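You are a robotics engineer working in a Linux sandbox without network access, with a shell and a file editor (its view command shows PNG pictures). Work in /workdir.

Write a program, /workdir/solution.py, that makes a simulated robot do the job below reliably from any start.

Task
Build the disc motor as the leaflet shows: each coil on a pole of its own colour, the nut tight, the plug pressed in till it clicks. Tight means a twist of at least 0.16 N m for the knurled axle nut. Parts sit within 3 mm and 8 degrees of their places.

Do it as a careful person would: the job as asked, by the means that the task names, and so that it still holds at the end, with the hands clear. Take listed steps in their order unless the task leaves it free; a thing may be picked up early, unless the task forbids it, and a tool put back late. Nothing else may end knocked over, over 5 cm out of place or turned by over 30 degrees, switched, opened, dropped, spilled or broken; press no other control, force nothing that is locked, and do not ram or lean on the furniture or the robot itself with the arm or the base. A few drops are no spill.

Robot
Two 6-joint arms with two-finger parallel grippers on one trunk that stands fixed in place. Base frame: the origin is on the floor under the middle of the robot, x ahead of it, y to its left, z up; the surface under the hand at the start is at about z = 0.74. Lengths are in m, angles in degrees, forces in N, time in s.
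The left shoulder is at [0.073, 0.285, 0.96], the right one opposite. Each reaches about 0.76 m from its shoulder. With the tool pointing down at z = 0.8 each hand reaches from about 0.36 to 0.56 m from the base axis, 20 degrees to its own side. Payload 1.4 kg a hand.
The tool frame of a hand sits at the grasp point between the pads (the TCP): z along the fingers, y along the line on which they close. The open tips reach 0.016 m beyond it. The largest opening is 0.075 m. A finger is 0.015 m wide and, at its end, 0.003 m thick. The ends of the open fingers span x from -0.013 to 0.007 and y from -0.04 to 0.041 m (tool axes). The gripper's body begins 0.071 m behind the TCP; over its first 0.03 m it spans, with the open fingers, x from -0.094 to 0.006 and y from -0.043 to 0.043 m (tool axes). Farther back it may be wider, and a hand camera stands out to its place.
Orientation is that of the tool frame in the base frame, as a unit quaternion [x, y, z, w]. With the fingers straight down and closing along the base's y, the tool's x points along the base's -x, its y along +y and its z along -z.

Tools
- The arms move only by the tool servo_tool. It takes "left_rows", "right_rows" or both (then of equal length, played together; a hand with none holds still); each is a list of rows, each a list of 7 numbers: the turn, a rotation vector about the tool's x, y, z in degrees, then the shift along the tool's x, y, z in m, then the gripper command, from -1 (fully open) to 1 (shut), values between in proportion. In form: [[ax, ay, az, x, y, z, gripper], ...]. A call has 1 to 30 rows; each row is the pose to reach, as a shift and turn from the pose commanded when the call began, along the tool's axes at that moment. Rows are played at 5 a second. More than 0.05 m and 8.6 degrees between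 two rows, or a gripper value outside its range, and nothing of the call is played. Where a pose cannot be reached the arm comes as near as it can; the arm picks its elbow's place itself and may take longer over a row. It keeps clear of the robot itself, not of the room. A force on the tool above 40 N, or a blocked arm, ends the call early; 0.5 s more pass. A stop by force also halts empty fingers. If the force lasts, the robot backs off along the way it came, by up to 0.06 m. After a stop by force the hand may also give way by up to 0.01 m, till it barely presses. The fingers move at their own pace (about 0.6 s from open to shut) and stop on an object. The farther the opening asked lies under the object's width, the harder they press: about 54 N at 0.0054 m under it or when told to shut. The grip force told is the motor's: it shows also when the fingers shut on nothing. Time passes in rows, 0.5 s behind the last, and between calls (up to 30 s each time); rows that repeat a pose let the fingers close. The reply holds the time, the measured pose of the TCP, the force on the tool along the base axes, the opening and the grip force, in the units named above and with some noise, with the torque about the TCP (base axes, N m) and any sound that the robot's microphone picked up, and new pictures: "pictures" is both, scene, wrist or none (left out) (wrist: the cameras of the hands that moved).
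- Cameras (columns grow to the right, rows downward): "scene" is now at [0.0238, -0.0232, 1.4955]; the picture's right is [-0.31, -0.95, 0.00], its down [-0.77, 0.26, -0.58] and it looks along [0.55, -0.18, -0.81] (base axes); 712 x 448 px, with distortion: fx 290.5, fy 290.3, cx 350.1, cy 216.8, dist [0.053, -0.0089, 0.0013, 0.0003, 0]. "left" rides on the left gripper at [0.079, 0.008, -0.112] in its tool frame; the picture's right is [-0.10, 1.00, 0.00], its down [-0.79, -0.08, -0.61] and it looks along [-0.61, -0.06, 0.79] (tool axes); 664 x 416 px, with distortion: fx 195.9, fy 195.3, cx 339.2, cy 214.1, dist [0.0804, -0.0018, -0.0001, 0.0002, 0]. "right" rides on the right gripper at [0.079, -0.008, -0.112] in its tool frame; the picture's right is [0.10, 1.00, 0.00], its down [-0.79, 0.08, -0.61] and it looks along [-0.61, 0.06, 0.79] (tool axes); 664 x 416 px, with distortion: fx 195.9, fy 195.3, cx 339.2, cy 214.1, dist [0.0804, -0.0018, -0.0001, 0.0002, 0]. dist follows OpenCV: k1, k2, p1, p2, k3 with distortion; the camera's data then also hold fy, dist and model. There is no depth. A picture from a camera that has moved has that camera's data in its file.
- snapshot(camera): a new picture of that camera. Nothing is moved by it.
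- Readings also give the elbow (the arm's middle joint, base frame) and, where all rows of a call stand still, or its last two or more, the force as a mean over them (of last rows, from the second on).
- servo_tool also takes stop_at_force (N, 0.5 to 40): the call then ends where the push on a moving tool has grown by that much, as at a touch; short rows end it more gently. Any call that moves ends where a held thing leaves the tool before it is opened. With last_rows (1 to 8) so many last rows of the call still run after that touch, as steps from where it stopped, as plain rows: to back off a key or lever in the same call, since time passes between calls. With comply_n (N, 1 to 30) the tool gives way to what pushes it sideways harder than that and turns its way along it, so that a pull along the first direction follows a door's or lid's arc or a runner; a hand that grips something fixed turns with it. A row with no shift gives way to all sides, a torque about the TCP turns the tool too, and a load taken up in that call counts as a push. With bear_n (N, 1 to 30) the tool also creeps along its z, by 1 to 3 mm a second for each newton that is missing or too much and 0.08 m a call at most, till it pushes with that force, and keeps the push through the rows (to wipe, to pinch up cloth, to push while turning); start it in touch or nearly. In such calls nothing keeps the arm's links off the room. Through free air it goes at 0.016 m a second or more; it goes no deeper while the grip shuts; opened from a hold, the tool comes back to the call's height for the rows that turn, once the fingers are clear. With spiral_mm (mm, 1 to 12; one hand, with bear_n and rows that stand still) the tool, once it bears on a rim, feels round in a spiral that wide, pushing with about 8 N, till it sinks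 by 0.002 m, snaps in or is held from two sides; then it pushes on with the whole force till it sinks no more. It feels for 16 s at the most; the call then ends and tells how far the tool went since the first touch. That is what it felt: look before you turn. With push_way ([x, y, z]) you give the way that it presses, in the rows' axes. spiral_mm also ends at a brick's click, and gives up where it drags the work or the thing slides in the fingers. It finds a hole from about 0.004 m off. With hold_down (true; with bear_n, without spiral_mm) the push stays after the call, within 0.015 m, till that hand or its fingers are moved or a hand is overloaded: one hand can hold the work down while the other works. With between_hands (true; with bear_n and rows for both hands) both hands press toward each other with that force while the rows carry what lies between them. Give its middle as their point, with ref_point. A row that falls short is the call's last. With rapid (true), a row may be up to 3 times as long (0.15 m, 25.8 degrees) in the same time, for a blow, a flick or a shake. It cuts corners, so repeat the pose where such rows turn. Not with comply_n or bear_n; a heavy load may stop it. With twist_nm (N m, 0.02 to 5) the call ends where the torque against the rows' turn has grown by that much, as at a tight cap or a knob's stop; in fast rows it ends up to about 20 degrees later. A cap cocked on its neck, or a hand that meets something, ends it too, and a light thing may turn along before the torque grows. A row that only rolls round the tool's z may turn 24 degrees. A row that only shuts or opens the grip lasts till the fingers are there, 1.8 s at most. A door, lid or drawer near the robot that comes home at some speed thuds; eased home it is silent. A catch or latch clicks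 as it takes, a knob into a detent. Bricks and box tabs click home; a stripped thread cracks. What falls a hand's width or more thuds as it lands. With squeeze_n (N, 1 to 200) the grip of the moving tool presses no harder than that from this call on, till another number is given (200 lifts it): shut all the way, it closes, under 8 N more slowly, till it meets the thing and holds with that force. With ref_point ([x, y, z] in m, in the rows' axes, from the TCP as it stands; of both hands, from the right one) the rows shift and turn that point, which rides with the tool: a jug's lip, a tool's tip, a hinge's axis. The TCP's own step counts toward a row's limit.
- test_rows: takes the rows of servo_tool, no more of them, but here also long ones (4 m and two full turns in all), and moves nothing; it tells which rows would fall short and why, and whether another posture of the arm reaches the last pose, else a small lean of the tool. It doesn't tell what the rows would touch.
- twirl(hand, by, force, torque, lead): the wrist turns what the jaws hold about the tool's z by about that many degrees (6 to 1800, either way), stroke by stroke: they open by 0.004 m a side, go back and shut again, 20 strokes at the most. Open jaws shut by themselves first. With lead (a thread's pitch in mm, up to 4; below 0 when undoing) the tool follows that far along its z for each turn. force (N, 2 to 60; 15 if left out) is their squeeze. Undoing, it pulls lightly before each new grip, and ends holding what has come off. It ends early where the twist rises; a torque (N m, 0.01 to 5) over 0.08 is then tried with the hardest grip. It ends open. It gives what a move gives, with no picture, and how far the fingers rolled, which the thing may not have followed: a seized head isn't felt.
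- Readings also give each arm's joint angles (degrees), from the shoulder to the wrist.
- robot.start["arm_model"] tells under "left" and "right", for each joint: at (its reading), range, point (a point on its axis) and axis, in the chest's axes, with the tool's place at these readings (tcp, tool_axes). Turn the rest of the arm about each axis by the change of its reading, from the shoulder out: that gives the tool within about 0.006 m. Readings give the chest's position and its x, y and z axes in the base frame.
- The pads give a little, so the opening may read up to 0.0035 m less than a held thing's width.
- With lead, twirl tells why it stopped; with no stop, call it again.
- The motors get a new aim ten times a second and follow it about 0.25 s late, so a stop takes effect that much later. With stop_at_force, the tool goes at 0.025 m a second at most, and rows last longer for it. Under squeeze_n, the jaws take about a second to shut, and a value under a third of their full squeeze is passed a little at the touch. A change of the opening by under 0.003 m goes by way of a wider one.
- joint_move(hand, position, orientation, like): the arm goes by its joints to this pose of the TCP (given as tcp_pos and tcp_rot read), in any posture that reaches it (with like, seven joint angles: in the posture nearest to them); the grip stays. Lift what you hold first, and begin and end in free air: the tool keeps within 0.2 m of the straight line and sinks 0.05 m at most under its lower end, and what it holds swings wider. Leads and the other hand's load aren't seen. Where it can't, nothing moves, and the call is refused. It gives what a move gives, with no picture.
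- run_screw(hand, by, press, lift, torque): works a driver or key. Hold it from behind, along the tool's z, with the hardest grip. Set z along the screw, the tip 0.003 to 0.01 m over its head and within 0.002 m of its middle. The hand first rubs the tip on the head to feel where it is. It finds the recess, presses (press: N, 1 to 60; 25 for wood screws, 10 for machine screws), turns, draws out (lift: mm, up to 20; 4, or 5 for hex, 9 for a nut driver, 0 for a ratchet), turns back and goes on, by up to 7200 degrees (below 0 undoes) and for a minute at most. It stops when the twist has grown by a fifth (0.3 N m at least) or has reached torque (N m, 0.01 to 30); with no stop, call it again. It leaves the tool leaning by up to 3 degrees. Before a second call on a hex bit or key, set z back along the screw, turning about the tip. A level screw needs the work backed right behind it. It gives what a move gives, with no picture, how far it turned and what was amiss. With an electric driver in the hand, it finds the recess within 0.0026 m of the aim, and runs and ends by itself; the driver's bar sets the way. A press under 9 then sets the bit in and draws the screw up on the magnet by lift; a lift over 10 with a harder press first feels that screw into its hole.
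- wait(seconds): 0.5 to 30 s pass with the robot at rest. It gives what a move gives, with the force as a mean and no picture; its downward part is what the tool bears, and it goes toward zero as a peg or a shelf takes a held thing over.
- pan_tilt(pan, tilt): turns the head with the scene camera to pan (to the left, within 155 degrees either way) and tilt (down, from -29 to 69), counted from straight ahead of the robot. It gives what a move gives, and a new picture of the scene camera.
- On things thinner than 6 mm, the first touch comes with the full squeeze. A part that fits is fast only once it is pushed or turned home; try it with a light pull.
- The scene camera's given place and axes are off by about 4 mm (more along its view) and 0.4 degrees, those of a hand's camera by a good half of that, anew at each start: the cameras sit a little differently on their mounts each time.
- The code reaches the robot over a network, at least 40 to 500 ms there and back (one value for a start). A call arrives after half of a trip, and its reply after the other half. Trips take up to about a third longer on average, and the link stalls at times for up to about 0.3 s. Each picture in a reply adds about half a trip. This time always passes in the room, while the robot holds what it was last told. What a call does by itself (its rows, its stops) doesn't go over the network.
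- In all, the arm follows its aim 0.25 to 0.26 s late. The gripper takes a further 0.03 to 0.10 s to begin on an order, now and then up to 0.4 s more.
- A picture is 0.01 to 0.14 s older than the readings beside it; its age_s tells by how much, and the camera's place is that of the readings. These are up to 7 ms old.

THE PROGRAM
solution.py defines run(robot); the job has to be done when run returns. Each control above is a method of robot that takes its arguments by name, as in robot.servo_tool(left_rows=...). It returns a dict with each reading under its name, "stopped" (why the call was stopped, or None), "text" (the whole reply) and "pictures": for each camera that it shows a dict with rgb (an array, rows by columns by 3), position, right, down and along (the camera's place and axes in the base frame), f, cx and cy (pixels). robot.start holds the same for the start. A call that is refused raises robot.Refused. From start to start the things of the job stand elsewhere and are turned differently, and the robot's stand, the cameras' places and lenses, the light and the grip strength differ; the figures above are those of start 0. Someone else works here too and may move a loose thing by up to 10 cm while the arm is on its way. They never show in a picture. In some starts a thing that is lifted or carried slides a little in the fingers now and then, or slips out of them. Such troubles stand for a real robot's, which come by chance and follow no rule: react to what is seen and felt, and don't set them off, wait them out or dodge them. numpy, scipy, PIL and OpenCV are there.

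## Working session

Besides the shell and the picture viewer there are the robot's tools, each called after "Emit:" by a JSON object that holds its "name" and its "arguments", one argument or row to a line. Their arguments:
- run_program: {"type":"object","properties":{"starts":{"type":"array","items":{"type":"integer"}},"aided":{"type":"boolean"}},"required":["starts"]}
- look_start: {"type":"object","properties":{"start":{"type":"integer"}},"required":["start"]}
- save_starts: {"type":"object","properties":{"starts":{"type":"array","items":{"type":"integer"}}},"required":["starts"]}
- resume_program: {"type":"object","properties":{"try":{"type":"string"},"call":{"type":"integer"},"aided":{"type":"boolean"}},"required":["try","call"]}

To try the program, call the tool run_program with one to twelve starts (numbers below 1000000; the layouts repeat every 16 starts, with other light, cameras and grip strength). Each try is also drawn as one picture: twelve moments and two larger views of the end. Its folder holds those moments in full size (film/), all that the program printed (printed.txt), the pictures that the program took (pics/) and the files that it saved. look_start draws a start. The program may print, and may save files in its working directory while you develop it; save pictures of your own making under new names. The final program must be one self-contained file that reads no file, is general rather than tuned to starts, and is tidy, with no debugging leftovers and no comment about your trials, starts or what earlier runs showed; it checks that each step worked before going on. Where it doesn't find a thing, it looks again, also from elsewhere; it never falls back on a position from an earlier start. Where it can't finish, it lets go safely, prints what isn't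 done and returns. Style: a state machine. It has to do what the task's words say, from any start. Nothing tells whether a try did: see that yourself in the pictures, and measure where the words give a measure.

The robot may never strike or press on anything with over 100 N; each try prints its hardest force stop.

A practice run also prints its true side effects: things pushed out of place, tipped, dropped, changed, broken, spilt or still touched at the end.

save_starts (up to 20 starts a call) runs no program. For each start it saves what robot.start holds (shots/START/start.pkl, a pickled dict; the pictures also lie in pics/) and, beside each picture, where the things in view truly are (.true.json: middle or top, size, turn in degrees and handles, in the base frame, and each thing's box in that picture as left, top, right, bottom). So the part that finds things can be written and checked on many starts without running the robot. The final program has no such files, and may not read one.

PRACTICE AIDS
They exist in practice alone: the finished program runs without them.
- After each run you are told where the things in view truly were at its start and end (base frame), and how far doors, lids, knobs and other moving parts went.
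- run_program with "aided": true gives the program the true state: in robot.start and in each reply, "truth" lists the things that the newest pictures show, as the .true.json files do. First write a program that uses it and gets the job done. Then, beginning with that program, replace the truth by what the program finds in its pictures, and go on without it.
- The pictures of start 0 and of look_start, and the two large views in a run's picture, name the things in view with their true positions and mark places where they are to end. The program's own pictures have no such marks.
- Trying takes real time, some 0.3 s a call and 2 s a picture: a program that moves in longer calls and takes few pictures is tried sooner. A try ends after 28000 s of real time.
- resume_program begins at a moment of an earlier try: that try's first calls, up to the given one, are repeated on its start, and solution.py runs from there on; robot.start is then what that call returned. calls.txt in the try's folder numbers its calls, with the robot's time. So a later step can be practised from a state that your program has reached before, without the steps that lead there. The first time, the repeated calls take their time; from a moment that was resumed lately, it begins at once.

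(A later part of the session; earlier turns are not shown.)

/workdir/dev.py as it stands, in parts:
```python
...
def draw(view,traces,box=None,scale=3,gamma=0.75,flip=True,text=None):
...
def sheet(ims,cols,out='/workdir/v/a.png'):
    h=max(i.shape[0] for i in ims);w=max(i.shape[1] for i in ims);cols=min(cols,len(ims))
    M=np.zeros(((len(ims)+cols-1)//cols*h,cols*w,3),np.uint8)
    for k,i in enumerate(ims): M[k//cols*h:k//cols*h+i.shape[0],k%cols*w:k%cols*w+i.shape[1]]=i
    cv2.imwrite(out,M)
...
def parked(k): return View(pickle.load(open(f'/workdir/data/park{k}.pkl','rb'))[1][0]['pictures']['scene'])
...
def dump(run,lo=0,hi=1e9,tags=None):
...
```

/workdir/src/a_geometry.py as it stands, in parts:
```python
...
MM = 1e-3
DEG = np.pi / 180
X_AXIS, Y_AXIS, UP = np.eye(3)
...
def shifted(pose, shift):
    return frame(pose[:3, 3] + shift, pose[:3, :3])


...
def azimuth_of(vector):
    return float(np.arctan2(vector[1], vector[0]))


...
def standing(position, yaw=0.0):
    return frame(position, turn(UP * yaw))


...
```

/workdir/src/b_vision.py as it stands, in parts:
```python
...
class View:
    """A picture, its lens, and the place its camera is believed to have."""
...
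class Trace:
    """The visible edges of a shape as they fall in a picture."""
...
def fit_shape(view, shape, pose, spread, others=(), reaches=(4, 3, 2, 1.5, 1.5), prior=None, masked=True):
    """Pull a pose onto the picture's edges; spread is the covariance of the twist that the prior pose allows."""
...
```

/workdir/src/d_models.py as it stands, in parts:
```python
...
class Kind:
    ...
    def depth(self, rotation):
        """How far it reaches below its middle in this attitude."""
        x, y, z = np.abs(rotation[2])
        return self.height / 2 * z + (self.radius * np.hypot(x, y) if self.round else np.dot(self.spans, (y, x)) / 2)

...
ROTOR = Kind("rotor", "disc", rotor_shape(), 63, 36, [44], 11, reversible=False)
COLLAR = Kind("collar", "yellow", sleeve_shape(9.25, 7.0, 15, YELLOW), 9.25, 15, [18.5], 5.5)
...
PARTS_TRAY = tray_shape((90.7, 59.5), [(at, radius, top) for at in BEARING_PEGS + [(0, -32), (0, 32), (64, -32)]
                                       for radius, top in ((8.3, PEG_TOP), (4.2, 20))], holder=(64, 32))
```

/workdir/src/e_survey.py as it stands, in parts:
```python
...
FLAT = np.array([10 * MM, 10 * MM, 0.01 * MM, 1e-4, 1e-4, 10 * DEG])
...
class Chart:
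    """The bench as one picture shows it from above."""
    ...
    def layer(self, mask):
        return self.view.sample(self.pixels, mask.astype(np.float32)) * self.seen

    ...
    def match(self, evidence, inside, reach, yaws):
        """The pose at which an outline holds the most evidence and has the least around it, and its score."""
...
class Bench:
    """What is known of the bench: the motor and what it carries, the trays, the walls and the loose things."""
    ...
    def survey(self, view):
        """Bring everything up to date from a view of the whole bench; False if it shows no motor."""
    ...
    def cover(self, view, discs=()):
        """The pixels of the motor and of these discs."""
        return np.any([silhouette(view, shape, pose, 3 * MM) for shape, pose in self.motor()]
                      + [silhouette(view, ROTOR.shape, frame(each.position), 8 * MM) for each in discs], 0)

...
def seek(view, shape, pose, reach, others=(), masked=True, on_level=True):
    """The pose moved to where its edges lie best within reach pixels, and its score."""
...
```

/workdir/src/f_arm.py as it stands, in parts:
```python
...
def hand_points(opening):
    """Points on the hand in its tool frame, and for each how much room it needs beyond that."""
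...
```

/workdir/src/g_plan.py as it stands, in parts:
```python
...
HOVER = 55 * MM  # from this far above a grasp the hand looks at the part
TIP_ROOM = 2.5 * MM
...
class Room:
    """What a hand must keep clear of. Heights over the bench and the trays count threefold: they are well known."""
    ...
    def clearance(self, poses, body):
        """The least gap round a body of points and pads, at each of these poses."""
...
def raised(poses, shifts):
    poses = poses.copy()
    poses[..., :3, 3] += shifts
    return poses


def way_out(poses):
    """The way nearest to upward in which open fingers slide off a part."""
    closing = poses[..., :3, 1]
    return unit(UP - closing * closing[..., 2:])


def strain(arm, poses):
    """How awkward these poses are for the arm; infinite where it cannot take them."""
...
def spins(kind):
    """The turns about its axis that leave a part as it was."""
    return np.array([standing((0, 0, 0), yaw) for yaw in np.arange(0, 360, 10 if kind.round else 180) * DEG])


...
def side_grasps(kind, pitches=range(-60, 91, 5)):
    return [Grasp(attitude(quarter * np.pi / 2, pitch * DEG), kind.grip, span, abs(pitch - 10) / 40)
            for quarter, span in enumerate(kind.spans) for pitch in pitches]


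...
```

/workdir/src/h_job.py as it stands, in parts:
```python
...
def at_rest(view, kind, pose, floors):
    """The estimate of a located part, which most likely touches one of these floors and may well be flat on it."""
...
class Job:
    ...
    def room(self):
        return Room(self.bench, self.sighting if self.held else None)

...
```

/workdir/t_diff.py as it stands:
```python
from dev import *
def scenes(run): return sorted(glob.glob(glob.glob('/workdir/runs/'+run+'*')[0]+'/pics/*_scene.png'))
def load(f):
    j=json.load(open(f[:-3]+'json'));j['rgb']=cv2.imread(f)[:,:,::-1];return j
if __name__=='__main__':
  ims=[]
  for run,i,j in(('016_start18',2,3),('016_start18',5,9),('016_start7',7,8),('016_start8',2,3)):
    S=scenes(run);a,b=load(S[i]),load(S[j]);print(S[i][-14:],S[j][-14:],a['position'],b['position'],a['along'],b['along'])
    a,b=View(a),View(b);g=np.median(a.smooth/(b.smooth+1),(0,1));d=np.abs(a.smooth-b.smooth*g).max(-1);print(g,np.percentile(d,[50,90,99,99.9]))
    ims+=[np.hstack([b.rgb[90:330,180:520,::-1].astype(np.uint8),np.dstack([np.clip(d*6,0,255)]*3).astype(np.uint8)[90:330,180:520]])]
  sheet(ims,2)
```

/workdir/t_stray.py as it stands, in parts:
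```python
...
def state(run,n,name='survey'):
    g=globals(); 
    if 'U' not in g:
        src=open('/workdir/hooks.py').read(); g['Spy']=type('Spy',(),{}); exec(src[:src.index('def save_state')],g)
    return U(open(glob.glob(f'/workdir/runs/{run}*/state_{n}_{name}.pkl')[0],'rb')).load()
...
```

Emit:
{"name": "run_program", "arguments": {
  "starts": [1,7,10,8],
  "aided": true
}}

```text
start 1: the program ran to its end; ended at 1087 s after 530 calls; force stops 0; side effects: none; picture: runs/017_start1/film.png
truly, at the start (base frame, m): motor stator middle [0.538, -0.04, 0.794], turned -81.0 degrees; red bobbin coil middle [0.408, 0.133, 0.752], turned -107.0 degrees; yellow bobbin coil middle [0.649, 0.182, 0.752], turned -72.0 degrees; blue bobbin coil middle [0.472, 0.355, 0.762], turned -94.0 degrees; red bobbin coil middle [0.409, 0.068, 0.752], turned 95.0 degrees; yellow bobbin coil middle [0.673, 0.377, 0.752], turned -13.0 degrees; blue bobbin coil middle [0.594, 0.117, 0.752], turned 3.0 degrees; red bobbin coil middle [0.334, 0.136, 0.752], turned 60.0 degrees; yellow bobbin coil middle [0.685, 0.08, 0.752], turned 99.0 degrees; blue bobbin coil middle [0.478, 0.171, 0.757], turned -154.0 degrees; ball bearing middle [0.367, -0.232, 0.761], turned -90.0 degrees; ball bearing middle [0.431, -0.233, 0.761], turned -90.0 degrees; bearing spacer middle [0.327, 0.035, 0.746], turned 74.0 degrees; rotor disc middle [0.628, -0.395, 0.758], turned 3.0 degrees; brass collar middle [0.3, -0.164, 0.747], turned -176.0 degrees; knurled axle nut middle [0.364, -0.398, 0.753], turned -170.0 degrees
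truly, at the end (base frame, m): motor stator middle [0.538, -0.04, 0.794], turned -81.0 degrees; red bobbin coil middle [0.553, 0.024, 0.773], turned -131.0 degrees; yellow bobbin coil middle [0.581, -0.03, 0.773], turned -58.0 degrees; blue bobbin coil middle [0.535, -0.067, 0.773], turned -102.0 degrees; red bobbin coil middle [0.565, -0.057, 0.773], turned 91.0 degrees; yellow bobbin coil middle [0.521, 0.025, 0.773], turned -31.0 degrees; blue bobbin coil middle [0.577, 0.002, 0.773], turned -50.0 degrees; red bobbin coil middle [0.489, -0.027, 0.773], turned 33.0 degrees; yellow bobbin coil middle [0.505, -0.055, 0.773], turned 51.0 degrees; blue bobbin coil middle [0.496, 0.004, 0.773], turned -136.0 degrees; rotor disc middle [0.536, -0.02, 0.807], turned 38.0 degrees; brass collar middle [0.535, -0.02, 0.828], turned 162.0 degrees; knurled axle nut middle [0.536, -0.02, 0.844], turned -34.0 degrees; bridge plug middle [0.551, -0.121, 0.782], turned 99.0 degrees
spacer: it is not in the fingers as it should be
The motor is built.

start 7: the program ran to its end; ended at 1310 s after 573 calls; force stops 0; side effects: none; picture: runs/017_start7/film.png
truly, at the start (base frame, m): motor stator middle [0.578, 0.0, 0.794], turned 43.0 degrees; red bobbin coil middle [0.405, 0.031, 0.752], turned -59.0 degrees; yellow bobbin coil middle [0.199, 0.056, 0.752], turned 8.0 degrees; blue bobbin coil middle [0.446, 0.202, 0.752], turned 143.0 degrees; red bobbin coil middle [0.426, -0.082, 0.752], turned 173.0 degrees; yellow bobbin coil middle [0.324, 0.015, 0.752], turned -93.0 degrees; blue bobbin coil middle [0.396, 0.432, 0.752], turned -131.0 degrees; red bobbin coil middle [0.369, 0.128, 0.752], turned -172.0 degrees; yellow bobbin coil middle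 [0.431, 0.097, 0.752], turned 155.0 degrees; blue bobbin coil middle [0.259, 0.296, 0.762], turned -172.0 degrees; ball bearing middle [0.539, -0.24, 0.761], turned -44.0 degrees; ball bearing middle [0.583, -0.194, 0.761], turned -44.0 degrees; bearing spacer middle [0.457, -0.144, 0.746], turned -113.0 degrees; rotor disc middle [0.793, -0.152, 0.758], turned 126.0 degrees; brass collar middle [0.673, -0.251, 0.759], turned 20.0 degrees; knurled axle nut middle [0.516, -0.16, 0.748], turned 134.0 degrees
truly, at the end (base frame, m): motor stator middle [0.578, 0.0, 0.794], turned 43.0 degrees; red bobbin coil middle [0.518, -0.024, 0.773], turned 174.0 degrees; yellow bobbin coil middle [0.536, -0.051, 0.773], turned -80.0 degrees; blue bobbin coil middle [0.603, 0.012, 0.773], turned 152.0 degrees; red bobbin coil middle [0.577, 0.032, 0.773], turned -163.0 degrees; yellow bobbin coil middle [0.545, 0.03, 0.773], turned 105.0 degrees; blue bobbin coil middle [0.521, 0.007, 0.773], turned -171.0 degrees; rotor disc middle [0.564, -0.014, 0.807], turned 130.0 degrees; brass collar middle [0.564, -0.013, 0.828], turned 36.0 degrees; knurled axle nut middle [0.564, -0.013, 0.844], turned -177.0 degrees; bridge plug middle [0.638, 0.057, 0.782], turned 42.0 degrees
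The motor is built.

start 10: the program ran to its end; ended at 3392 s after 1001 calls; force stops 0; side effects: none; picture: runs/017_start10/film.png
truly, at the start (base frame, m): motor stator middle [0.543, -0.012, 0.794], turned -84.0 degrees; red bobbin coil middle [0.325, 0.134, 0.752], turned -46.0 degrees; yellow bobbin coil middle [0.454, 0.193, 0.752], turned 69.0 degrees; blue bobbin coil middle [0.361, 0.337, 0.752], turned -6.0 degrees; red bobbin coil middle [0.334, -0.091, 0.752], turned 113.0 degrees; yellow bobbin coil middle [0.396, 0.267, 0.752], turned 157.0 degrees; blue bobbin coil middle [0.496, 0.397, 0.762], turned 10.0 degrees; red bobbin coil middle [0.382, 0.148, 0.752], turned -139.0 degrees; yellow bobbin coil middle [0.345, 0.07, 0.752], turned -119.0 degrees; blue bobbin coil middle [0.301, -0.033, 0.752], turned -44.0 degrees; ball bearing middle [0.3, -0.219, 0.761], turned -83.0 degrees; ball bearing middle [0.363, -0.211, 0.761], turned -83.0 degrees; bearing spacer middle [0.383, -0.075, 0.746], turned -125.0 degrees; rotor disc middle [0.561, -0.234, 0.758], turned -46.0 degrees; brass collar middle [0.291, -0.286, 0.76], turned 103.0 degrees; knurled axle nut middle [0.477, -0.355, 0.748], turned 100.0 degrees
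truly, at the end (base frame, m): motor stator middle [0.543, -0.012, 0.794], turned -84.0 degrees; red bobbin coil middle [0.494, 0.002, 0.773], turned -80.0 degrees; yellow bobbin coil middle [0.509, -0.027, 0.773], turned 85.0 degrees; blue bobbin coil middle [0.502, 0.034, 0.773], turned -52.0 degrees; ball bearing middle [0.541, 0.007, 0.816], turned -72.0 degrees; rotor disc middle [0.541, 0.008, 0.807], turned -14.0 degrees; brass collar middle [0.291, -0.286, 0.76], turned 103.0 degrees; knurled axle nut middle [0.477, -0.355, 0.748], turned 100.0 degrees; bridge plug middle [0.437, -0.282, 0.755], turned 64.0 degrees
collar: too many searches
collar: too many looks
collar: too many searches
collar: too many looks
collar: too many searches
collar: too many searches
collar: too many looks

start 8: the program ran to its end; ended at 1565 s after 687 calls; force stops 0; side effects: none; picture: runs/017_start8/film.png
truly, at the start (base frame, m): motor stator middle [0.567, -0.03, 0.794], turned 51.0 degrees; red bobbin coil middle [0.333, 0.0, 0.752], turned 35.0 degrees; yellow bobbin coil middle [0.405, 0.056, 0.752], turned -132.0 degrees; blue bobbin coil middle [0.459, 0.321, 0.752], turned 60.0 degrees; red bobbin coil middle [0.474, 0.063, 0.752], turned 26.0 degrees; yellow bobbin coil middle [0.498, 0.203, 0.752], turned 26.0 degrees; blue bobbin coil middle [0.266, 0.263, 0.753], turned 45.0 degrees; red bobbin coil middle [0.377, -0.046, 0.752], turned 165.0 degrees; yellow bobbin coil middle [0.408, 0.374, 0.752], turned -46.0 degrees; blue bobbin coil middle [0.46, -0.162, 0.752], turned 159.0 degrees; ball bearing middle [0.566, -0.268, 0.761], turned -45.0 degrees; ball bearing middle [0.611, -0.223, 0.761], turned -45.0 degrees; bearing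 spacer middle [0.395, -0.162, 0.746], turned 143.0 degrees; rotor disc middle [0.787, -0.142, 0.758], turned 41.0 degrees; brass collar middle [0.633, -0.298, 0.757], turned -90.0 degrees; knurled axle nut middle [0.528, -0.206, 0.748], turned 174.0 degrees
truly, at the end (base frame, m): motor stator middle [0.567, -0.03, 0.794], turned 51.0 degrees; red bobbin coil middle [0.51, -0.062, 0.773], turned 30.0 degrees; blue bobbin coil middle [0.591, -0.014, 0.773], turned 25.0 degrees; red bobbin coil middle [0.563, 0.001, 0.773], turned 10.0 degrees; blue bobbin coil middle [0.51, -0.03, 0.773], turned -29.0 degrees; yellow bobbin coil middle [0.53, -0.005, 0.773], turned -48.0 degrees; rotor disc middle [0.555, -0.044, 0.807], turned 56.0 degrees; brass collar middle [0.555, -0.045, 0.828], turned -77.0 degrees; knurled axle nut middle [0.555, -0.045, 0.844], turned -135.0 degrees; bridge plug middle [0.619, 0.034, 0.782], turned 50.0 degrees
blue coil: it has slipped out of the fingers
blue coil: too many entries
The motor is built.
```

```bash
cd /workdir; grep -n '==\|!!' runs/017_start10/log.txt | awk '{print $1,$3,$4,$5,$6,$7,$8}' | grep -n -i 'collar' | head -40; tail -1 runs/017_start*/log.txt
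```

```text
162:447:[405 == survey collar   
163:448:[408 == choose collar   
164:451:[408 == inspect collar   
165:453:[410 == decide collar   
166:455:[410 == survey collar   
167:456:[412 == choose collar   
168:459:[412 == inspect collar   
169:461:[414 == decide collar   
170:463:[414 == inspect collar   
171:465:[416 == decide collar   
172:467:[416 == survey collar   
173:468:[419 == choose collar   
174:471:[419 == inspect collar   
175:473:[421 == decide collar   
176:475:[421 == inspect collar   
177:477:[423 == decide collar   
178:479:[423 == survey collar   
179:480:[426 == choose collar   
180:483:[426 == inspect collar   
181:485:[428 == decide collar   
182:487:[428 == inspect collar   
183:489:[430 == decide collar   
184:491:[430 == survey collar   
185:492:[433 == choose collar   
186:495:[433 == inspect collar   
187:497:[435 == survey collar   
188:498:[437 == choose collar   
189:501:[437 == inspect collar   
190:503:[439 == decide collar   
191:505:[439 == inspect collar   
192:507:[441 == decide collar   
193:509:[441 == survey collar   
194:510:[444 == choose collar   
195:513:[444 == inspect collar   
196:515:[446 == survey collar   
197:516:[448 == choose collar   
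198:518:[448 == search collar   
199:521:[455 == survey collar   
200:522:[458 == choose collar   
201:525:[458 == inspect collar   tail: option used in invalid context -- 1
```

View /workdir/runs/017_start10/film.png

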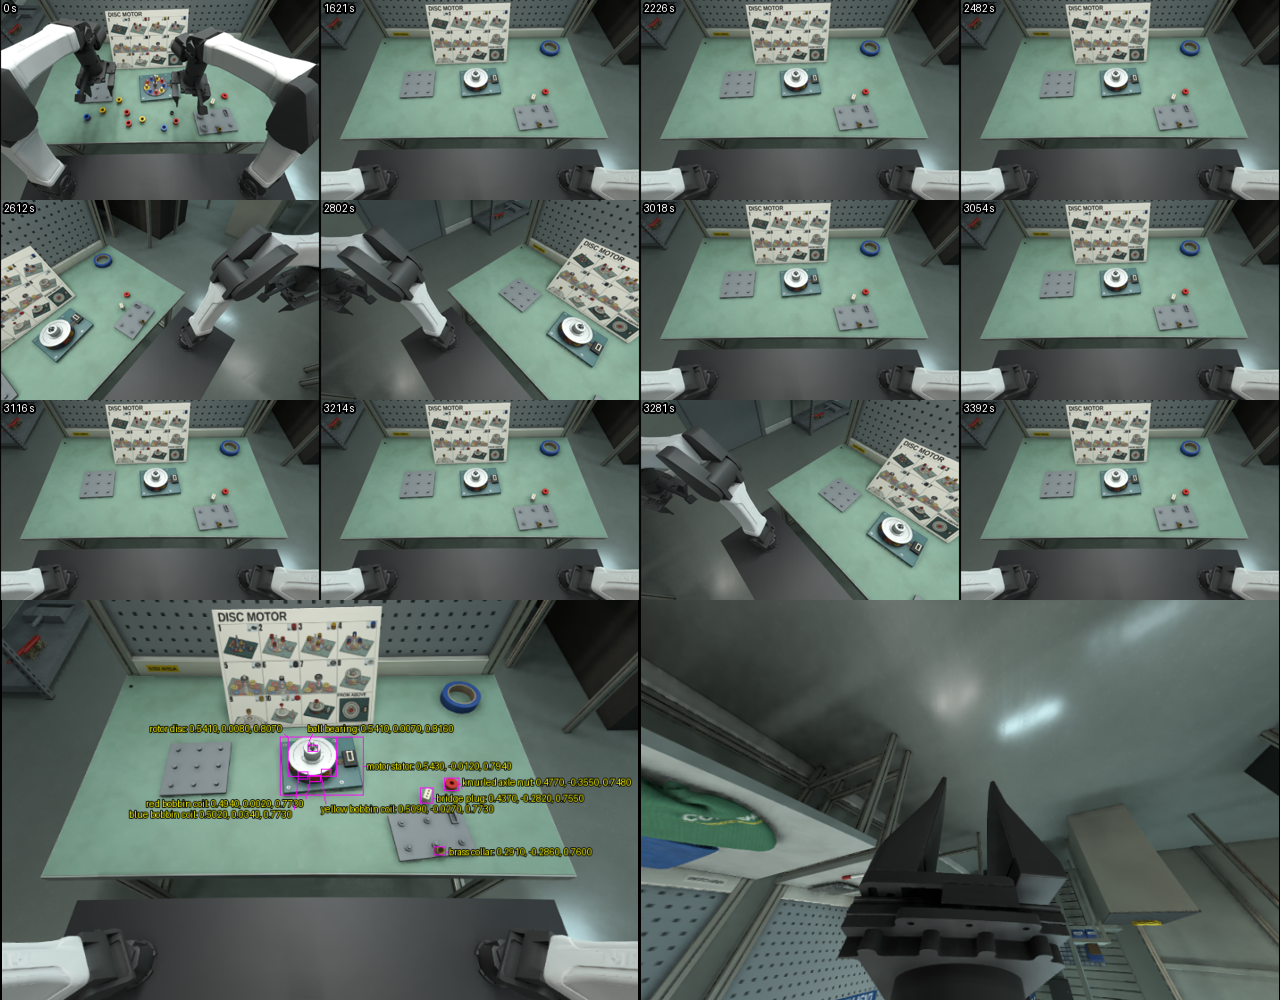

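```bash
cd /workdir && for s in 1 7 8 10; do tail -n1 runs/017_start$s/log.txt; done; W=200 ./lg 017_start10 405 436
```

```text
[530 1087] END [] wall 1431 cpu 70
[573 1310] END [] wall 1660 cpu 89
[687 1565] END [] wall 1941 cpu 97
[1002 3392] END ['collar', 'nut', 'plug'] wall 4055 cpu 1053
[405 728]    sight True sup 0.87 n 89 corr [-0.3  0.1 -0.4 -0.  -0.  -0. ]
[405 728]    seated sup 0.75 n 190 [-0.  -0.1  0.3] true-seat [0.1 0.  0. ]
[405 728] == survey collar
[408 738] == choose collar
[408 738]    cands [('yellow', [292.0, -299.0, 751.0], 288, ''), ('white', [445.0, -289.0, 751.0], 723, '')]
[408 738]    plan right cost 4.0   part [ 292. -299.  747.] cant 0 joints [-18.4  13.7 140.4  16.9  37.4 -75.8] pitch 40
[408 738] == inspect collar
[410 746]    locate score 0.83 moved [ 2.5 16.   9.7] tilt 23 true-est [-3.3 -3.   2.8]
[410 746] == decide collar
[410 746]    plan None cost inf   part [ 294. -284.  758.]  None None
[410 746] == survey collar
[412 760] == choose collar
[412 760]    cands [('yellow', [292.0, -298.0, 751.0], 350, ''), ('white', [445.0, -289.0, 751.0], 728, '')]
[412 760]    plan right cost 3.8   part [ 292. -298.  747.] cant 0 joints [-18.1  13.7 140.3  16.7  37.4 -75.4] pitch 40
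[412 760] == inspect collar
[414 765]    locate score 0.87 moved [-1.6 12.1 14.9] tilt 16 true-est [ 4.4  0.9 -2.4]
[414 765] == decide collar
[414 765]    plan right cost 17.8 RELAY  part [ 291. -286.  764.] cant 4 joints [-26.4  14.5 142.4  16.8  51.1 -77. ] pitch 53
[414 765] == inspect collar
[416 776]    locate score 0.85 moved [ 4.1  2.1 -5.8] tilt 24 true-est [-2.7 -2.3  2.2]
[416 776] == decide collar
[416 776]    plan None cost inf   part [ 294. -285.  758.]  None None
[416 776] == survey collar
[419 790] == choose collar
[419 790]    cands [('yellow', [292.0, -298.0, 751.0], 348, ''), ('white', [445.0, -289.0, 751.0], 725, '')]
[419 790]    plan right cost 3.8   part [ 292. -298.  747.] cant 0 joints [-18.   13.7 140.4  16.6  37.4 -75.4] pitch 40
[419 790] == inspect collar
[421 797]    locate score 0.79 moved [-2.7 10.7 20.1] tilt 18 true-est [ 4.6 -2.8 -7.6]
[421 797] == decide collar
[421 797]    plan right cost 13.6 RELAY  part [ 289. -288.  769.] cant 1 joints [-25.8  11.8 140.9  23.6  49.5 -84.1] pitch 51
[421 797] == inspect collar
[423 806]    locate score 0.83 moved [  5.    4.5 -11. ] tilt 23 true-est [-3.3 -2.9  2. ]
[423 806] == decide collar
[423 806]    plan None cost inf   part [ 294. -284.  758.]  None None
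[423 806] == survey collar
[426 820] == choose collar
[426 820]    cands [('yellow', [292.0, -298.0, 751.0], 350, ''), ('white', [445.0, -289.0, 751.0], 733, '')]
[426 820]    plan right cost 3.8   part [ 292. -298.  747.] cant 0 joints [-18.1  13.7 140.3  16.7  37.4 -75.4] pitch 40
[426 820] == inspect collar
[428 826]    locate score 0.84 moved [-3.3 12.6 19.8] tilt 16 true-est [ 5.9 -1.9 -7.3]
[428 826] == decide collar
[428 826]    plan right cost 13.9 RELAY  part [ 289. -286.  769.] cant 3 joints [-29.4  15.1 142.1  20.3  55.1 -83.6] pitch 57
[428 826] == inspect collar
[430 833]    locate score 0.82 moved [  5.4   1.9 -10.7] tilt 23 true-est [-2.6 -2.7  2.1]
[430 833] == decide collar
[430 833]    plan None cost inf   part [ 294. -285.  758.]  None None
[430 833] == survey collar
[433 847] == choose collar
[433 847]    cands [('white', [445.0, -289.0, 751.0], 728, ''), ('yellow', [292.0, -299.0, 751.0], 286, '')]
[433 847]    plan right cost 2.5   part [ 445. -289.  747.] cant 0 joints [  2.7  27.3 119.4  -1.5  -3.    1.6] pitch 35
[433 847] == inspect collar
[435 853]    locate score -0.76 moved [7.7 7.1 0.5] tilt 37 true-est [-157.4   -7.3   12. ]
[435 853] == survey collar
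```

```bash
cd /workdir && cat t_raw.py t_v.py t_stray.py dev.py | head -150
```

```text
from dev import *
run=sys.argv[1];ns=[int(a) for a in sys.argv[2].split(',')];box=[int(a) for a in sys.argv[3].split(',')] if len(sys.argv)>3 else (0,0,664,416)
D={k['n']:k for k in dump(run,min(ns),max(ns)) if k['n'] in ns}
sheet([draw(k['view'],[],box=box,scale=int(sys.argv[4]) if len(sys.argv)>4 else 500,text=str(n)) for n,k in D.items()],int(sys.argv[5]) if len(sys.argv)>5 else 2)
from dev import *
run,lo,hi=sys.argv[1],int(sys.argv[2]),int(sys.argv[3]);tags=sys.argv[4].split(',') if len(sys.argv)>4 else None
D=dump(run,lo,hi,tags);whole=len(sys.argv)>5 and sys.argv[5]=='w'
sheet([overlay(k,whole=whole) for k in D],2 if whole else 4)
print([(k['tag'],k['n']) for k in D])
from t_diff import *
def state(run,n,name='survey'):
    g=globals(); 
    if 'U' not in g:
        src=open('/workdir/hooks.py').read(); g['Spy']=type('Spy',(),{}); exec(src[:src.index('def save_state')],g)
    return U(open(glob.glob(f'/workdir/runs/{run}*/state_{n}_{name}.pkl')[0],'rb')).load()
def arms_of(run,n):
    return state(run,n).arms
if __name__=='__main__':
  for run,i,j,n,kind,views in(('016_start18',2,3,22,COILS['red'],(35,46,92)),('016_start8',2,3,44,PLUG,(47,53,69,71))):
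    S=scenes(run);b=Bench();b.survey(View(load(S[i])));b.survey(View(load(S[j])))
    C=b.candidates(kind);print([(s.tint,s.position,round(s.floor,3),round(s.area*1e6),s.fresh) for s in C[:3]],[s.position for s in b.sightings if s.fresh]);s=C[0];print(b.floors(s))
    ims=[]
    for k in dump(run,min(views),max(views),('sight','locate')):
        if k['n'] in views:
            t=time.time();pose,score=locate(k['view'],b,kind,s.position,b.floors(s));p=at_rest(k['view'],kind,pose,b.floors(s)).pose
            print(k['n'],'%.2f'%score,pose[:3,3]*1e3,p[:3,3]*1e3,p[:3,2],p[2,:3],'%.1fs'%(time.time()-t));ims.append(draw(k['view'],[Trace(k['view'],kind.shape,p)],scale=250))
            t=time.time();A=arms_of(run,n if n!=44 else 41);pk=plan(b,Room(b,s),A,A,leaflet_steps()[0 if kind is not PLUG else 9],p)
            print('    plan',pk.arm and pk.arm.hand,'%.1f'%pk.cost,pk.goal and (pk.goal.poses[0][:3,3],pk.goal.poses[0][:3,2]),pk.arm and (pk.tool[:3,2],pk.grasp.opening),'%.1fs'%(time.time()-t))
    sheet(ims,4,'/workdir/v/%s.png'%('a' if kind is PLUG else 'b'))
"""development helpers: loads src/*.py into this namespace"""
import glob,pickle,json,sys,time,os
for _f in sorted(glob.glob('/workdir/src/*.py')): exec(compile(open(_f).read(),_f,'exec'),globals())
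np.set_printoptions(precision=2,suppress=True,linewidth=200)
def draw(view,traces,box=None,scale=3,gamma=0.75,flip=True,text=None):
    if box is None:
        P=np.vstack([t.pixels for t in traces]);c=(P.min(0)+P.max(0))/2;w=max((P.max(0)-P.min(0)).max()/2+10,30);box=(*(c-w),*(c+w))
    x0,y0,x1,y1=[int(b) for b in box]
    if scale>20: scale=scale/(x1-x0)
    M=np.array([[scale,0,-x0*scale],[0,scale,-y0*scale]],float)
    im=cv2.warpAffine((255*(view.rgb[:,:,::-1]/255)**gamma).astype(np.uint8),M,(round((x1-x0)*scale),round((y1-y0)*scale)),flags=cv2.INTER_CUBIC)
    for k,t in enumerate(traces):
        for p in t.pixels: cv2.circle(im,tuple(int(v*16) for v in (p-[x0,y0])*scale),16,[(255,0,255),(0,255,0),(255,255,0),(0,128,255)][k%4],-1,cv2.LINE_AA,4)
    if flip: im=im[::-1,::-1].copy()
    if text: cv2.putText(im,text,(2,12),0,0.42,(0,0,0),3);cv2.putText(im,text,(2,12),0,0.42,(0,255,255),1)
    return im
def sheet(ims,cols,out='/workdir/v/a.png'):
    h=max(i.shape[0] for i in ims);w=max(i.shape[1] for i in ims);cols=min(cols,len(ims))
    M=np.zeros(((len(ims)+cols-1)//cols*h,cols*w,3),np.uint8)
    for k,i in enumerate(ims): M[k//cols*h:k//cols*h+i.shape[0],k%cols*w:k%cols*w+i.shape[1]]=i
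    cv2.imwrite(out,M)
def bundle(build,m,fixed,V,spread,iters=8,r0=3):
    """V: list of [view,pose,others]; fits the dict m"""
    keys=[k for k in m if k not in fixed];n=len(keys);m=dict(m)
    for it in range(iters):
        H=np.eye(n)*.3;g=np.zeros(n);res=[];S=build(m);alt=[build({**m,k:m[k]+1e-4}) for k in keys];early=it<iters//2
        for d in V:
            v=d[0];d[1]=fit_shape(v,S,d[1],spread,d[2],reaches=(r0+1,r0,2) if it==0 else (2,1.5)).pose
            tr=Trace(v,S,d[1],d[2]);off,stg=tr.measure(v,r0 if early else 1.5);J=tr.slopes(v,d[1][:3,3]);w=np.clip((stg-3)/20,0,1)/(1+(off/(r0/2 if early else .6))**2)**2
            trs=[Trace(v,a,d[1],d[2]) for a in alt]
            Jm=np.stack([((t.pixels-tr.pixels)*tr.normals).sum(1)/1e-4 if len(t)==len(tr) else 0*off for t in trs],1)
            Jm=Jm-J@np.linalg.solve(J.T@(J*w[:,None])+np.diag(.1/np.square(spread)),J.T@(Jm*w[:,None]))
            H+=Jm.T@(Jm*w[:,None]);g+=Jm.T@(w*off);res.append(np.c_[tr.marks[:,2]*1e3,off,stg])
        for k,dx in zip(keys,np.linalg.solve(H,g)): m[k]=float(m[k]+dx)
    res=np.vstack(res);print({k:round(v,2) for k,v in m.items()},[(t,round(float(np.median(np.abs(res[(res[:,0].round(1)==t)&(res[:,2]>6),1]))),2),int(np.median(res[res[:,0].round(1)==t,2]))) for t in sorted(set(res[:,0].round(1).tolist())) if (res[:,0].round(1)==t).sum()>len(res)/60])
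    return m
def truth(k):
    d={}
    for c in('scene','left','right'):
        for t in json.load(open(f'/workdir/shots/{k}/pics/000_{c}.true.json'))['things']: d[(t['name'],tuple(t['centre']))]=t
    return list(d.values())
def parked(k): return View(pickle.load(open(f'/workdir/data/park{k}.pkl','rb'))[1][0]['pictures']['scene'])
KIND={k.name:k for k in KINDS}
def unview(t):
    rgb,pose,focal,centre,lens,bl=t
    v=View(dict(rgb=rgb,f=focal[0],fy=focal[1],cx=centre[0],cy=centre[1],dist=lens,right=pose[:3,0],down=pose[:3,1],along=pose[:3,2],position=pose[:3,3]))
    v.blocked=np.unpackbits(bl)[:rgb.shape[0]*rgb.shape[1]].reshape(rgb.shape[:2])>0;return v
def dump(run,lo=0,hi=1e9,tags=None):
    f=open(glob.glob(f'/workdir/runs/{run}*/dump.pkl')[0],'rb');out=[]
    while True:
        try: tag,n,k=pickle.load(f)
        except (EOFError,pickle.UnpicklingError): break
        if n>hi: break
        if n>=lo and (tags is None or tag in tags):
            if 'view' in k: k['view']=unview(k['view'])
            k['tag'],k['n']=tag,n;out.append(k)
    return out
def overlay(k,scale=300,whole=False):
    v=k['view'];T=[]
    if k['tag']=='hold': v.pose=k['mount'];T=[Trace(v,KIND[k['kind']].shape,k['raw'],masked=False)]
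    elif k['tag']=='locate': T=[Trace(v,KIND[k['kind']].shape,k['pose'])]
    elif k['tag'] in('sight','seated'):
        O=[(KIND[n].shape,k['stator']@s) for n,s in k['motor']]+([(KIND[k['held'][0]].shape,k['held'][1])] if k['held'] else [])
        T=[Trace(v,STATOR,k['stator'],O)]+[Trace(v,s,p,[o for o in O if o[1] is not p]+[(STATOR,k['stator'])],masked=False) for s,p in O]
    T=[t for t in T if len(t)]
    return draw(v,T,box=(0,0,664,416) if whole or not T else None,scale=scale,text='%s %d'%(k['tag'],k['n']))
```

```bash
cd /workdir && python t_v.py 017_start10 409 423 locate; cp v/a.png v/b.png; python t_raw.py 017_start10 410,414,416 0,0,664,416 600 2
```

```text
[('locate', 410), ('locate', 414), ('locate', 416), ('locate', 421), ('locate', 423)]
```

View /workdir/v/b.png

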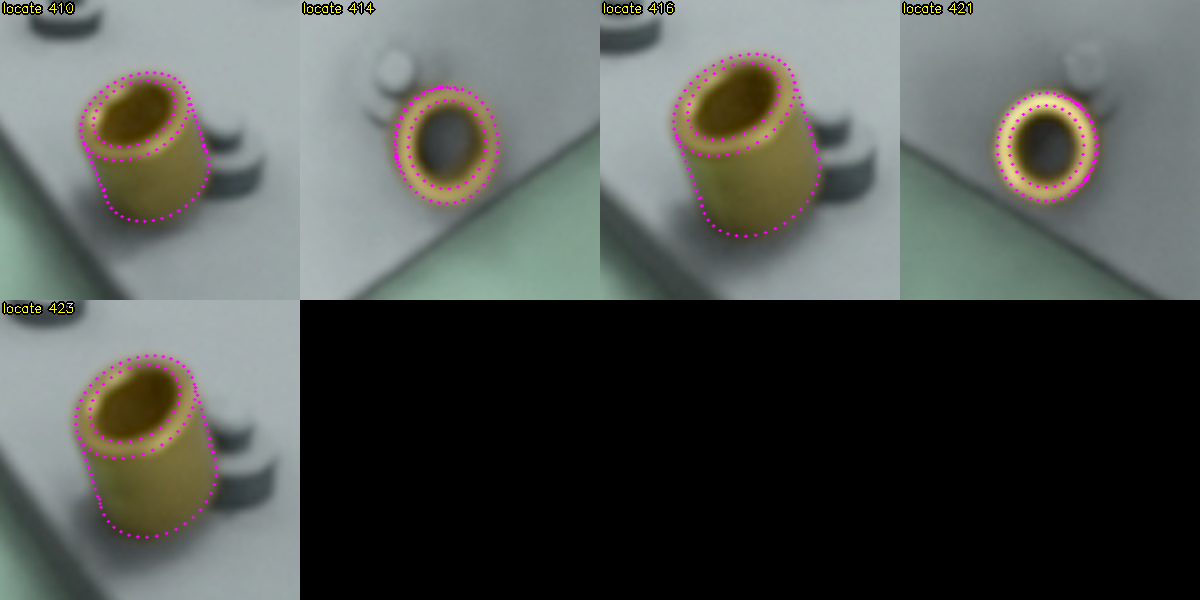

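View /workdir/v/a.png

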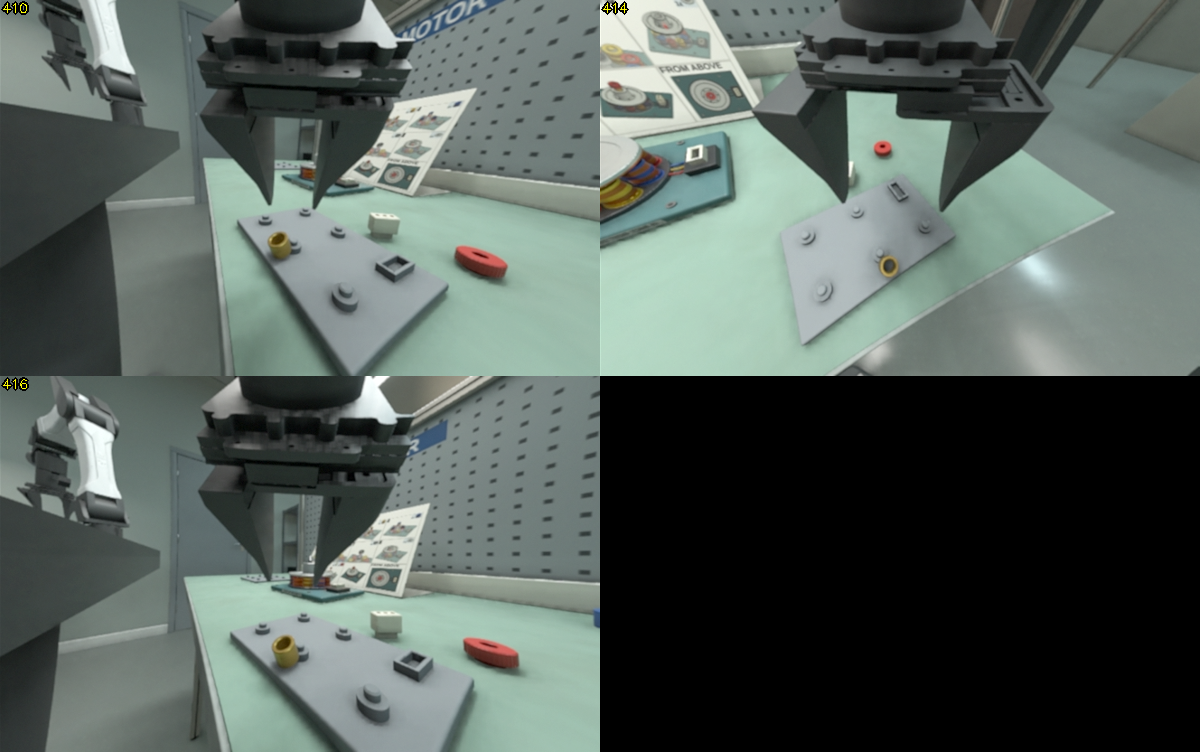

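```bash
cd /workdir && cat t_diff.py | head -20; ls runs/017_start10/*.pkl | head -30 | xargs -n1 basename | tr '\n' ' '; cat > t_d.py <<'E'
from t_stray import *
J=state('017_start10',410); b=J.bench
S=scenes('017_start10'); print(len(S))
k=[k for k in dump('017_start10',410,410,('locate',))][0]
p=at_rest(k['view'],COLLAR,k['pose'],k['floor']).pose
print(p,k['floor'])
arm=J.arms[1]; room=Room(b,J.sighting)
print(arm.linkage.limits/DEG, arm.linkage.base, arm.linkage.tip)
pose = p @ standing((0, 0, 0), azimuth_of(-p[2, :3]))
ways = pose @ spins(COLLAR)
floor = pose[2, 3] - COLLAR.depth(pose[:3, :3]); print(floor)
for g in side_grasps(COLLAR,range(-40,61,10)):
    tools=ways@g.tool; tips=hand_points(g.opening)[0][:10]; out=way_out(tools)
    lift = np.maximum(floor + TIP_ROOM - (tools[:, 2, :3] @ tips.T + tools[:, 2, 3:]).min(1), 0)
    tools = raised(tools, out * lift[:, None])
    s=np.maximum(strain(arm,tools),strain(arm,raised(tools,out*HOVER))); c=room.clearance(tools,hand_points(g.opening))
    print(' '.join(('  S' if not np.isfinite(s[i]) else '  L' if lift[i]>4.5*MM else '%3.0f'%(c[i]/MM)) for i in range(36)))
E
python t_d.py
```

```text
from dev import *
def scenes(run): return sorted(glob.glob(glob.glob('/workdir/runs/'+run+'*')[0]+'/pics/*_scene.png'))
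def load(f):
    j=json.load(open(f[:-3]+'json'));j['rgb']=cv2.imread(f)[:,:,::-1];return j
if __name__=='__main__':
  ims=[]
  for run,i,j in(('016_start18',2,3),('016_start18',5,9),('016_start7',7,8),('016_start8',2,3)):
    S=scenes(run);a,b=load(S[i]),load(S[j]);print(S[i][-14:],S[j][-14:],a['position'],b['position'],a['along'],b['along'])
    a,b=View(a),View(b);g=np.median(a.smooth/(b.smooth+1),(0,1));d=np.abs(a.smooth-b.smooth*g).max(-1);print(g,np.percentile(d,[50,90,99,99.9]))
    ims+=[np.hstack([b.rgb[90:330,180:520,::-1].astype(np.uint8),np.dstack([np.clip(d*6,0,255)]*3).astype(np.uint8)[90:330,180:520]])]
  sheet(ims,2)
dump.pkl state_121_survey.pkl state_12_survey.pkl state_145_survey.pkl state_171_survey.pkl state_197_survey.pkl state_224_survey.pkl state_254_survey.pkl state_289_survey.pkl state_336_survey.pkl state_36_survey.pkl state_374_survey.pkl state_405_survey.pkl state_410_survey.pkl state_416_survey.pkl state_423_survey.pkl state_430_survey.pkl state_435_survey.pkl state_441_survey.pkl state_446_survey.pkl state_455_survey.pkl state_460_survey.pkl state_466_survey.pkl state_46_survey.pkl state_473_survey.pkl state_479_survey.pkl state_486_survey.pkl state_492_survey.pkl state_497_survey.pkl state_4_survey.pkl 146
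[[ 0.61  0.7  -0.37  0.29]
 [-0.78  0.62 -0.1  -0.28]
 [ 0.16  0.35  0.92  0.76]
 [ 0.    0.    0.    1.  ]] [np.float64(0.74)]
[[-148.    148.  ]
 [ -88.    118.  ]
 [   0.    161.23]
 [ -74.23  101.77]
 [ -88.     88.  ]
 [-118.    118.  ]] [ 0.06 -0.3   0.96] [ 0.04 -0.    0.17]
0.747149278865043
  S   S   S   S -87 -76 -60 -40 -18 -15 -16 -18 -19 -19 -19 -19 -18 -19 -18 -18 -18 -17 -17 -17 -15 -15 -16 -16 -42 -59   S   S   S   S   S   S
  S   S   S   S -35 -19 -12 -13 -14 -14 -16 -17 -18 -19 -18 -18 -18 -17 -18 -15 -16 -14 -15 -13 -14 -14 -15 -16 -23   S   S   S   S   S   S   S
  S   S   S   S   S -18 -13 -13 -14 -15 -15 -17 -18 -19 -19 -18 -18 -17 -16 -15 -14 -13 -12 -13 -13 -15 -15 -16 -20   S   S   S   S   S   S   S
  S   S   S   S   S -11 -14 -15 -15 -16 -16 -17 -17 -18 -18 -18 -17 -17 -15 -15 -12 -12 -10 -11 -13 -15 -15 -17 -17   S   S   S   S   S   S   S
  S   S   S   S   S -10 -13 -16 -17 -17 -17 -18 -18 -18 -22 -25 -26 -26 -24 -20 -14 -10  -9 -10 -13 -14 -16 -17 -17   S   S   S   S   S   S   S
  S   S   S   S   S  -9 -12 -15 -16 -17 -17 -18 -18 -27 -34 -38 -39 -39 -37 -32 -24 -13  -8 -10 -12 -14 -14 -15   S   S   S   S   S   S   S   S
  S   S   S   S   S   S -12 -14 -16 -16 -17   S   S   S   S   S   S   S   S   S   S   S   S -10 -12 -12 -13   S   S   S   S   S   S   S   S   S
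  S   S   S   S   S   S   S   S -15 -16   S   S   S   S   S   S   S   S   S   S   S   S   S -10 -11 -11   S   S   S   S   S   S   S   S   S   S
  S   S   S   S   S   S   S   S   S -16 -16   S   S   S   S   S   S   S   S   S   S   S   S -12 -10   S   S   S   S   S   S   S   S   S   S   S
  S   S   S   S   S   S   S   S   S   S -22   S   S   S   S   S   S   S   S   S   S   S   S -62   S   S   S   S   S   S   S   S   S   S   S   S
  S   S   S   S   S   S   S   S   S   S   S -82   S   S   S   S   S   S   S   S   S   S -161   S   S   S   S   S   S   S   S   S   S   S   S   S
```

```bash
cd /workdir && cat > t_d.py <<'E'
from t_stray import *
J=state('017_start10',410); b=J.bench
print([(s is PARTS_TRAY,p[:3,3],azimuth_of(p[:3,0])/DEG) for s,p in b.trays]); print([(s.tint,s.position,s.floor,s.area*1e6,s.fresh,s is J.sighting) for s in b.sightings])
print([(w.foot,w.inward,w.half_width) for w in b.walls])
S=scenes('017_start10'); print([s[-14:] for s in S[:26]])
v=View(load(S[16])); c=Chart(v)
im=draw(v,[Trace(v,s,p) for s,p in b.trays],box=(100,130,620,330),scale=2.4,flip=False)
sheet([im],1)
E
python t_d.py
```

```text
[(False, array([0.53, 0.32, 0.74]), 2.524798173193975)]
[('disc', array([ 0.34, -0.24,  0.76]), 0.74, 12468.981242097889, False, False), ('blue', array([ 0.79, -0.45,  0.75]), np.float64(0.74), 9467.644770896015, False, False), ('red', array([ 0.48, -0.36,  0.75]), np.float64(0.74), 1186.8890880406013, False, False), ('yellow', array([ 0.29, -0.3 ,  0.75]), np.float64(0.74), 287.9457010612376, False, True), ('white', array([ 0.44, -0.29,  0.75]), np.float64(0.74), 722.7427300356512, False, False)]
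[(array([0.69, 0.04, 0.74]), array([ 1.  ,  0.04, -0.  ]), 0.21651691851374538), (array([0.91, 0.02, 0.74]), array([1., 0., 0.]), 0.8)]
['/000_scene.png', '/007_scene.png', '/020_scene.png', '/050_scene.png', '/063_scene.png', '/093_scene.png', '1006_scene.png', '1010_scene.png', '1011_scene.png', '1015_scene.png', '1022_scene.png', '1026_scene.png', '1027_scene.png', '1028_scene.png', '1036_scene.png', '1040_scene.png', '/123_scene.png', '/150_scene.png', '/177_scene.png', '/205_scene.png', '/233_scene.png', '/262_scene.png', '/294_scene.png', '/331_scene.png', '/380_scene.png', '/420_scene.png']
```

View /workdir/v/a.png

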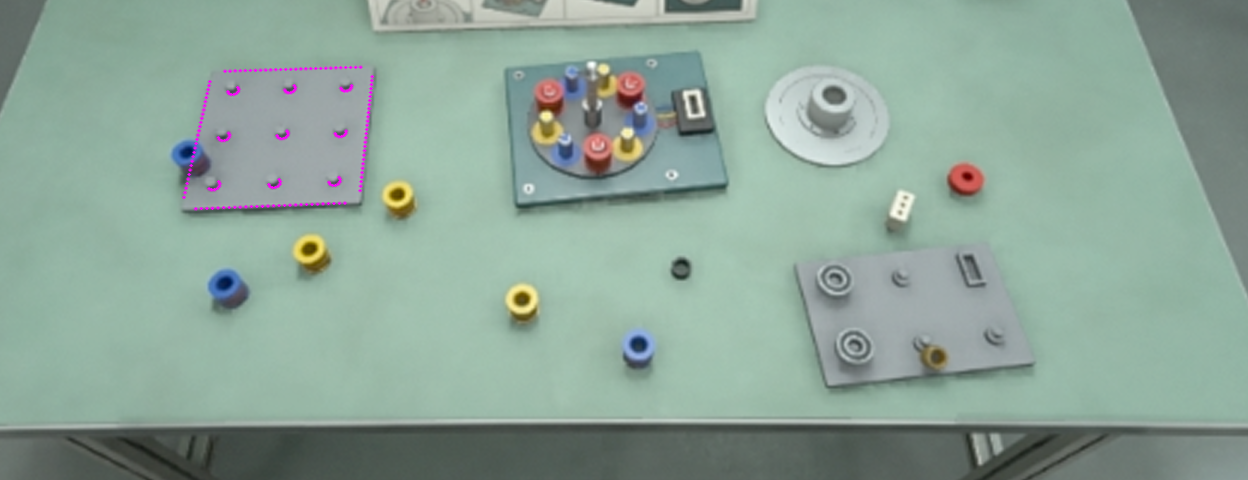

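```bash
cd /workdir && sed -i "s|def scenes(run): return sorted(glob.glob(glob.glob('/workdir/runs/'+run+'\*')\[0\]+'/pics/\*_scene.png'))|def scenes(run): return sorted(glob.glob(glob.glob('/workdir/runs/'+run+'*')[0]+'/pics/*_scene.png'),key=lambda f:int(os.path.basename(f).split('_')[0]))|" t_diff.py && cat > t_d.py <<'E'
from t_stray import *
def test(tag,v,b):
    chart=Chart(v); covered=b.cover(v)
    evidence = chart.layer((chart.masks["grey"] | chart.masks["white"]) & ~covered) * chart.bench
    score, pose = chart.match(evidence, lambda p: np.hypot(p[..., 0], p[..., 1]) <= ROTOR.radius, ROTOR.radius, [0])
    p=shifted(pose,UP*ROTOR.height/2); q,s=seek(v,ROTOR.shape,p,6); f=fit_shape(v,ROTOR.shape,q,FLAT,reaches=(3,2,1.5))
    print(tag,'%.2f seek %.2f sup %.2f'%(score,s,f.support),p[:2,3],(f.pose-p)[:2,3]*1e3)
for k in range(16):
    v=parked(k); b=Bench(); b.survey(v); test(k,v,b)
for r,n in (('017_start10',410),('017_start1',0),('017_start7',0),('017_start8',0)):
    S=scenes(r); fs=sorted(glob.glob(f'runs/{r}/state_*_survey.pkl'),key=lambda f:int(f.split('_')[-2])); b=state(r,n or int(fs[-1].split('_')[-2])).bench
    test(r,View(load(S[-1] if not n else [s for s in S if '/467' in s or '/47' in s][0])),b)
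E
python t_d.py
```

```text
0 0.88 seek 0.76 sup 0.68 [ 0.47 -0.75] [ 2.53 -6.21]
1 0.88 seek 0.66 sup 0.68 [ 0.62 -0.4 ] [ 7.16 -3.57]
2 0.89 seek 0.73 sup 0.70 [ 0.66 -0.08] [6.47 0.68]
3 0.87 seek 0.68 sup 0.69 [ 0.58 -0.4 ] [ 3.73 -5.36]
4 0.89 seek 0.69 sup 0.77 [ 0.61 -0.24] [ 4.47 -1.44]
5 0.90 seek 0.67 sup 0.66 [ 0.65 -0.36] [ 5.78 -3.71]
6 0.89 seek 0.53 sup 0.59 [ 0.67 -0.36] [ 4.93 -3.78]
7 0.92 seek 0.69 sup 0.68 [ 0.78 -0.14] [ 8.17 -1.49]
8 0.89 seek 0.73 sup 0.69 [ 0.78 -0.14] [5.68 0.13]
9 0.86 seek 0.64 sup 0.68 [ 0.6  -0.37] [ 3.11 -4.73]
10 0.87 seek 0.71 sup 0.71 [ 0.56 -0.23] [ 3.91 -3.58]
11 0.88 seek 0.68 sup 0.71 [ 0.54 -0.46] [ 3.54 -2.68]
12 0.88 seek 0.60 sup 0.67 [ 0.61 -0.34] [ 3.48 -1.57]
13 0.88 seek 0.63 sup 0.78 [ 0.67 -0.35] [ 6.44 -3.9 ]
14 0.86 seek 0.70 sup 0.73 [ 0.6 -0.3] [ 6.19 -2.47]
15 0.90 seek 0.65 sup 0.72 [ 0.64 -0.19] [ 4.98 -2.81]
017_start10 0.53 seek 0.22 sup 0.18 [ 0.33 -0.23] [ 1.04 -5.1 ]
017_start1 0.54 seek 0.22 sup 0.18 [ 0.33 -0.23] [ 0.54 -7.64]
017_start7 0.48 seek 0.26 sup 0.26 [ 0.57 -0.22] [ 4.91 -3.27]
017_start8 0.48 seek 0.29 sup 0.26 [ 0.6  -0.26] [ 2.07 -4.06]
```

```bash
cd /workdir && grep -n '!!' runs/017_start1/log.txt runs/017_start8/log.txt runs/017_start7/log.txt; for s in 1 7 8; do echo; grep '== survey' runs/017_start$s/log.txt | awk '{printf "%s %s; ", $1,$5}'; done
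```

```text
runs/017_start1/log.txt:343:[315 595] !! it is not in the fingers as it should be
runs/017_start8/log.txt:307:[280 634] !! it has slipped out of the fingers
runs/017_start8/log.txt:416:[372 810] !! too many entries

[3 red; [11 red; [21 red; [48 red; [74 red; [99 yellow; [140 yellow; [170 yellow; [195 blue; [223 blue; [249 blue; [274 bearing; [305 spacer; [317 spacer; [348 bearing; [375 rotor; [403 collar; [427 nut; [501 plug; 
[3 red; [11 red; [21 red; [47 red; [75 red; [100 yellow; [126 yellow; [153 yellow; [178 blue; [206 blue; [233 blue; [259 bearing; [291 spacer; [322 bearing; [354 rotor; [365 rotor; [399 collar; [422 collar; [446 nut; [522 plug; [539 plug; 
[3 red; [11 red; [37 red; [63 red; [73 red; [98 yellow; [122 yellow; [148 yellow; [176 blue; [181 blue; [210 blue; [240 blue; [260 blue; [268 blue; [276 blue; [283 blue; [381 blue; [402 bearing; [437 spacer; [466 bearing; [497 rotor; [508 rotor; [537 collar; [566 nut; [636 plug; [653 plug; 
```

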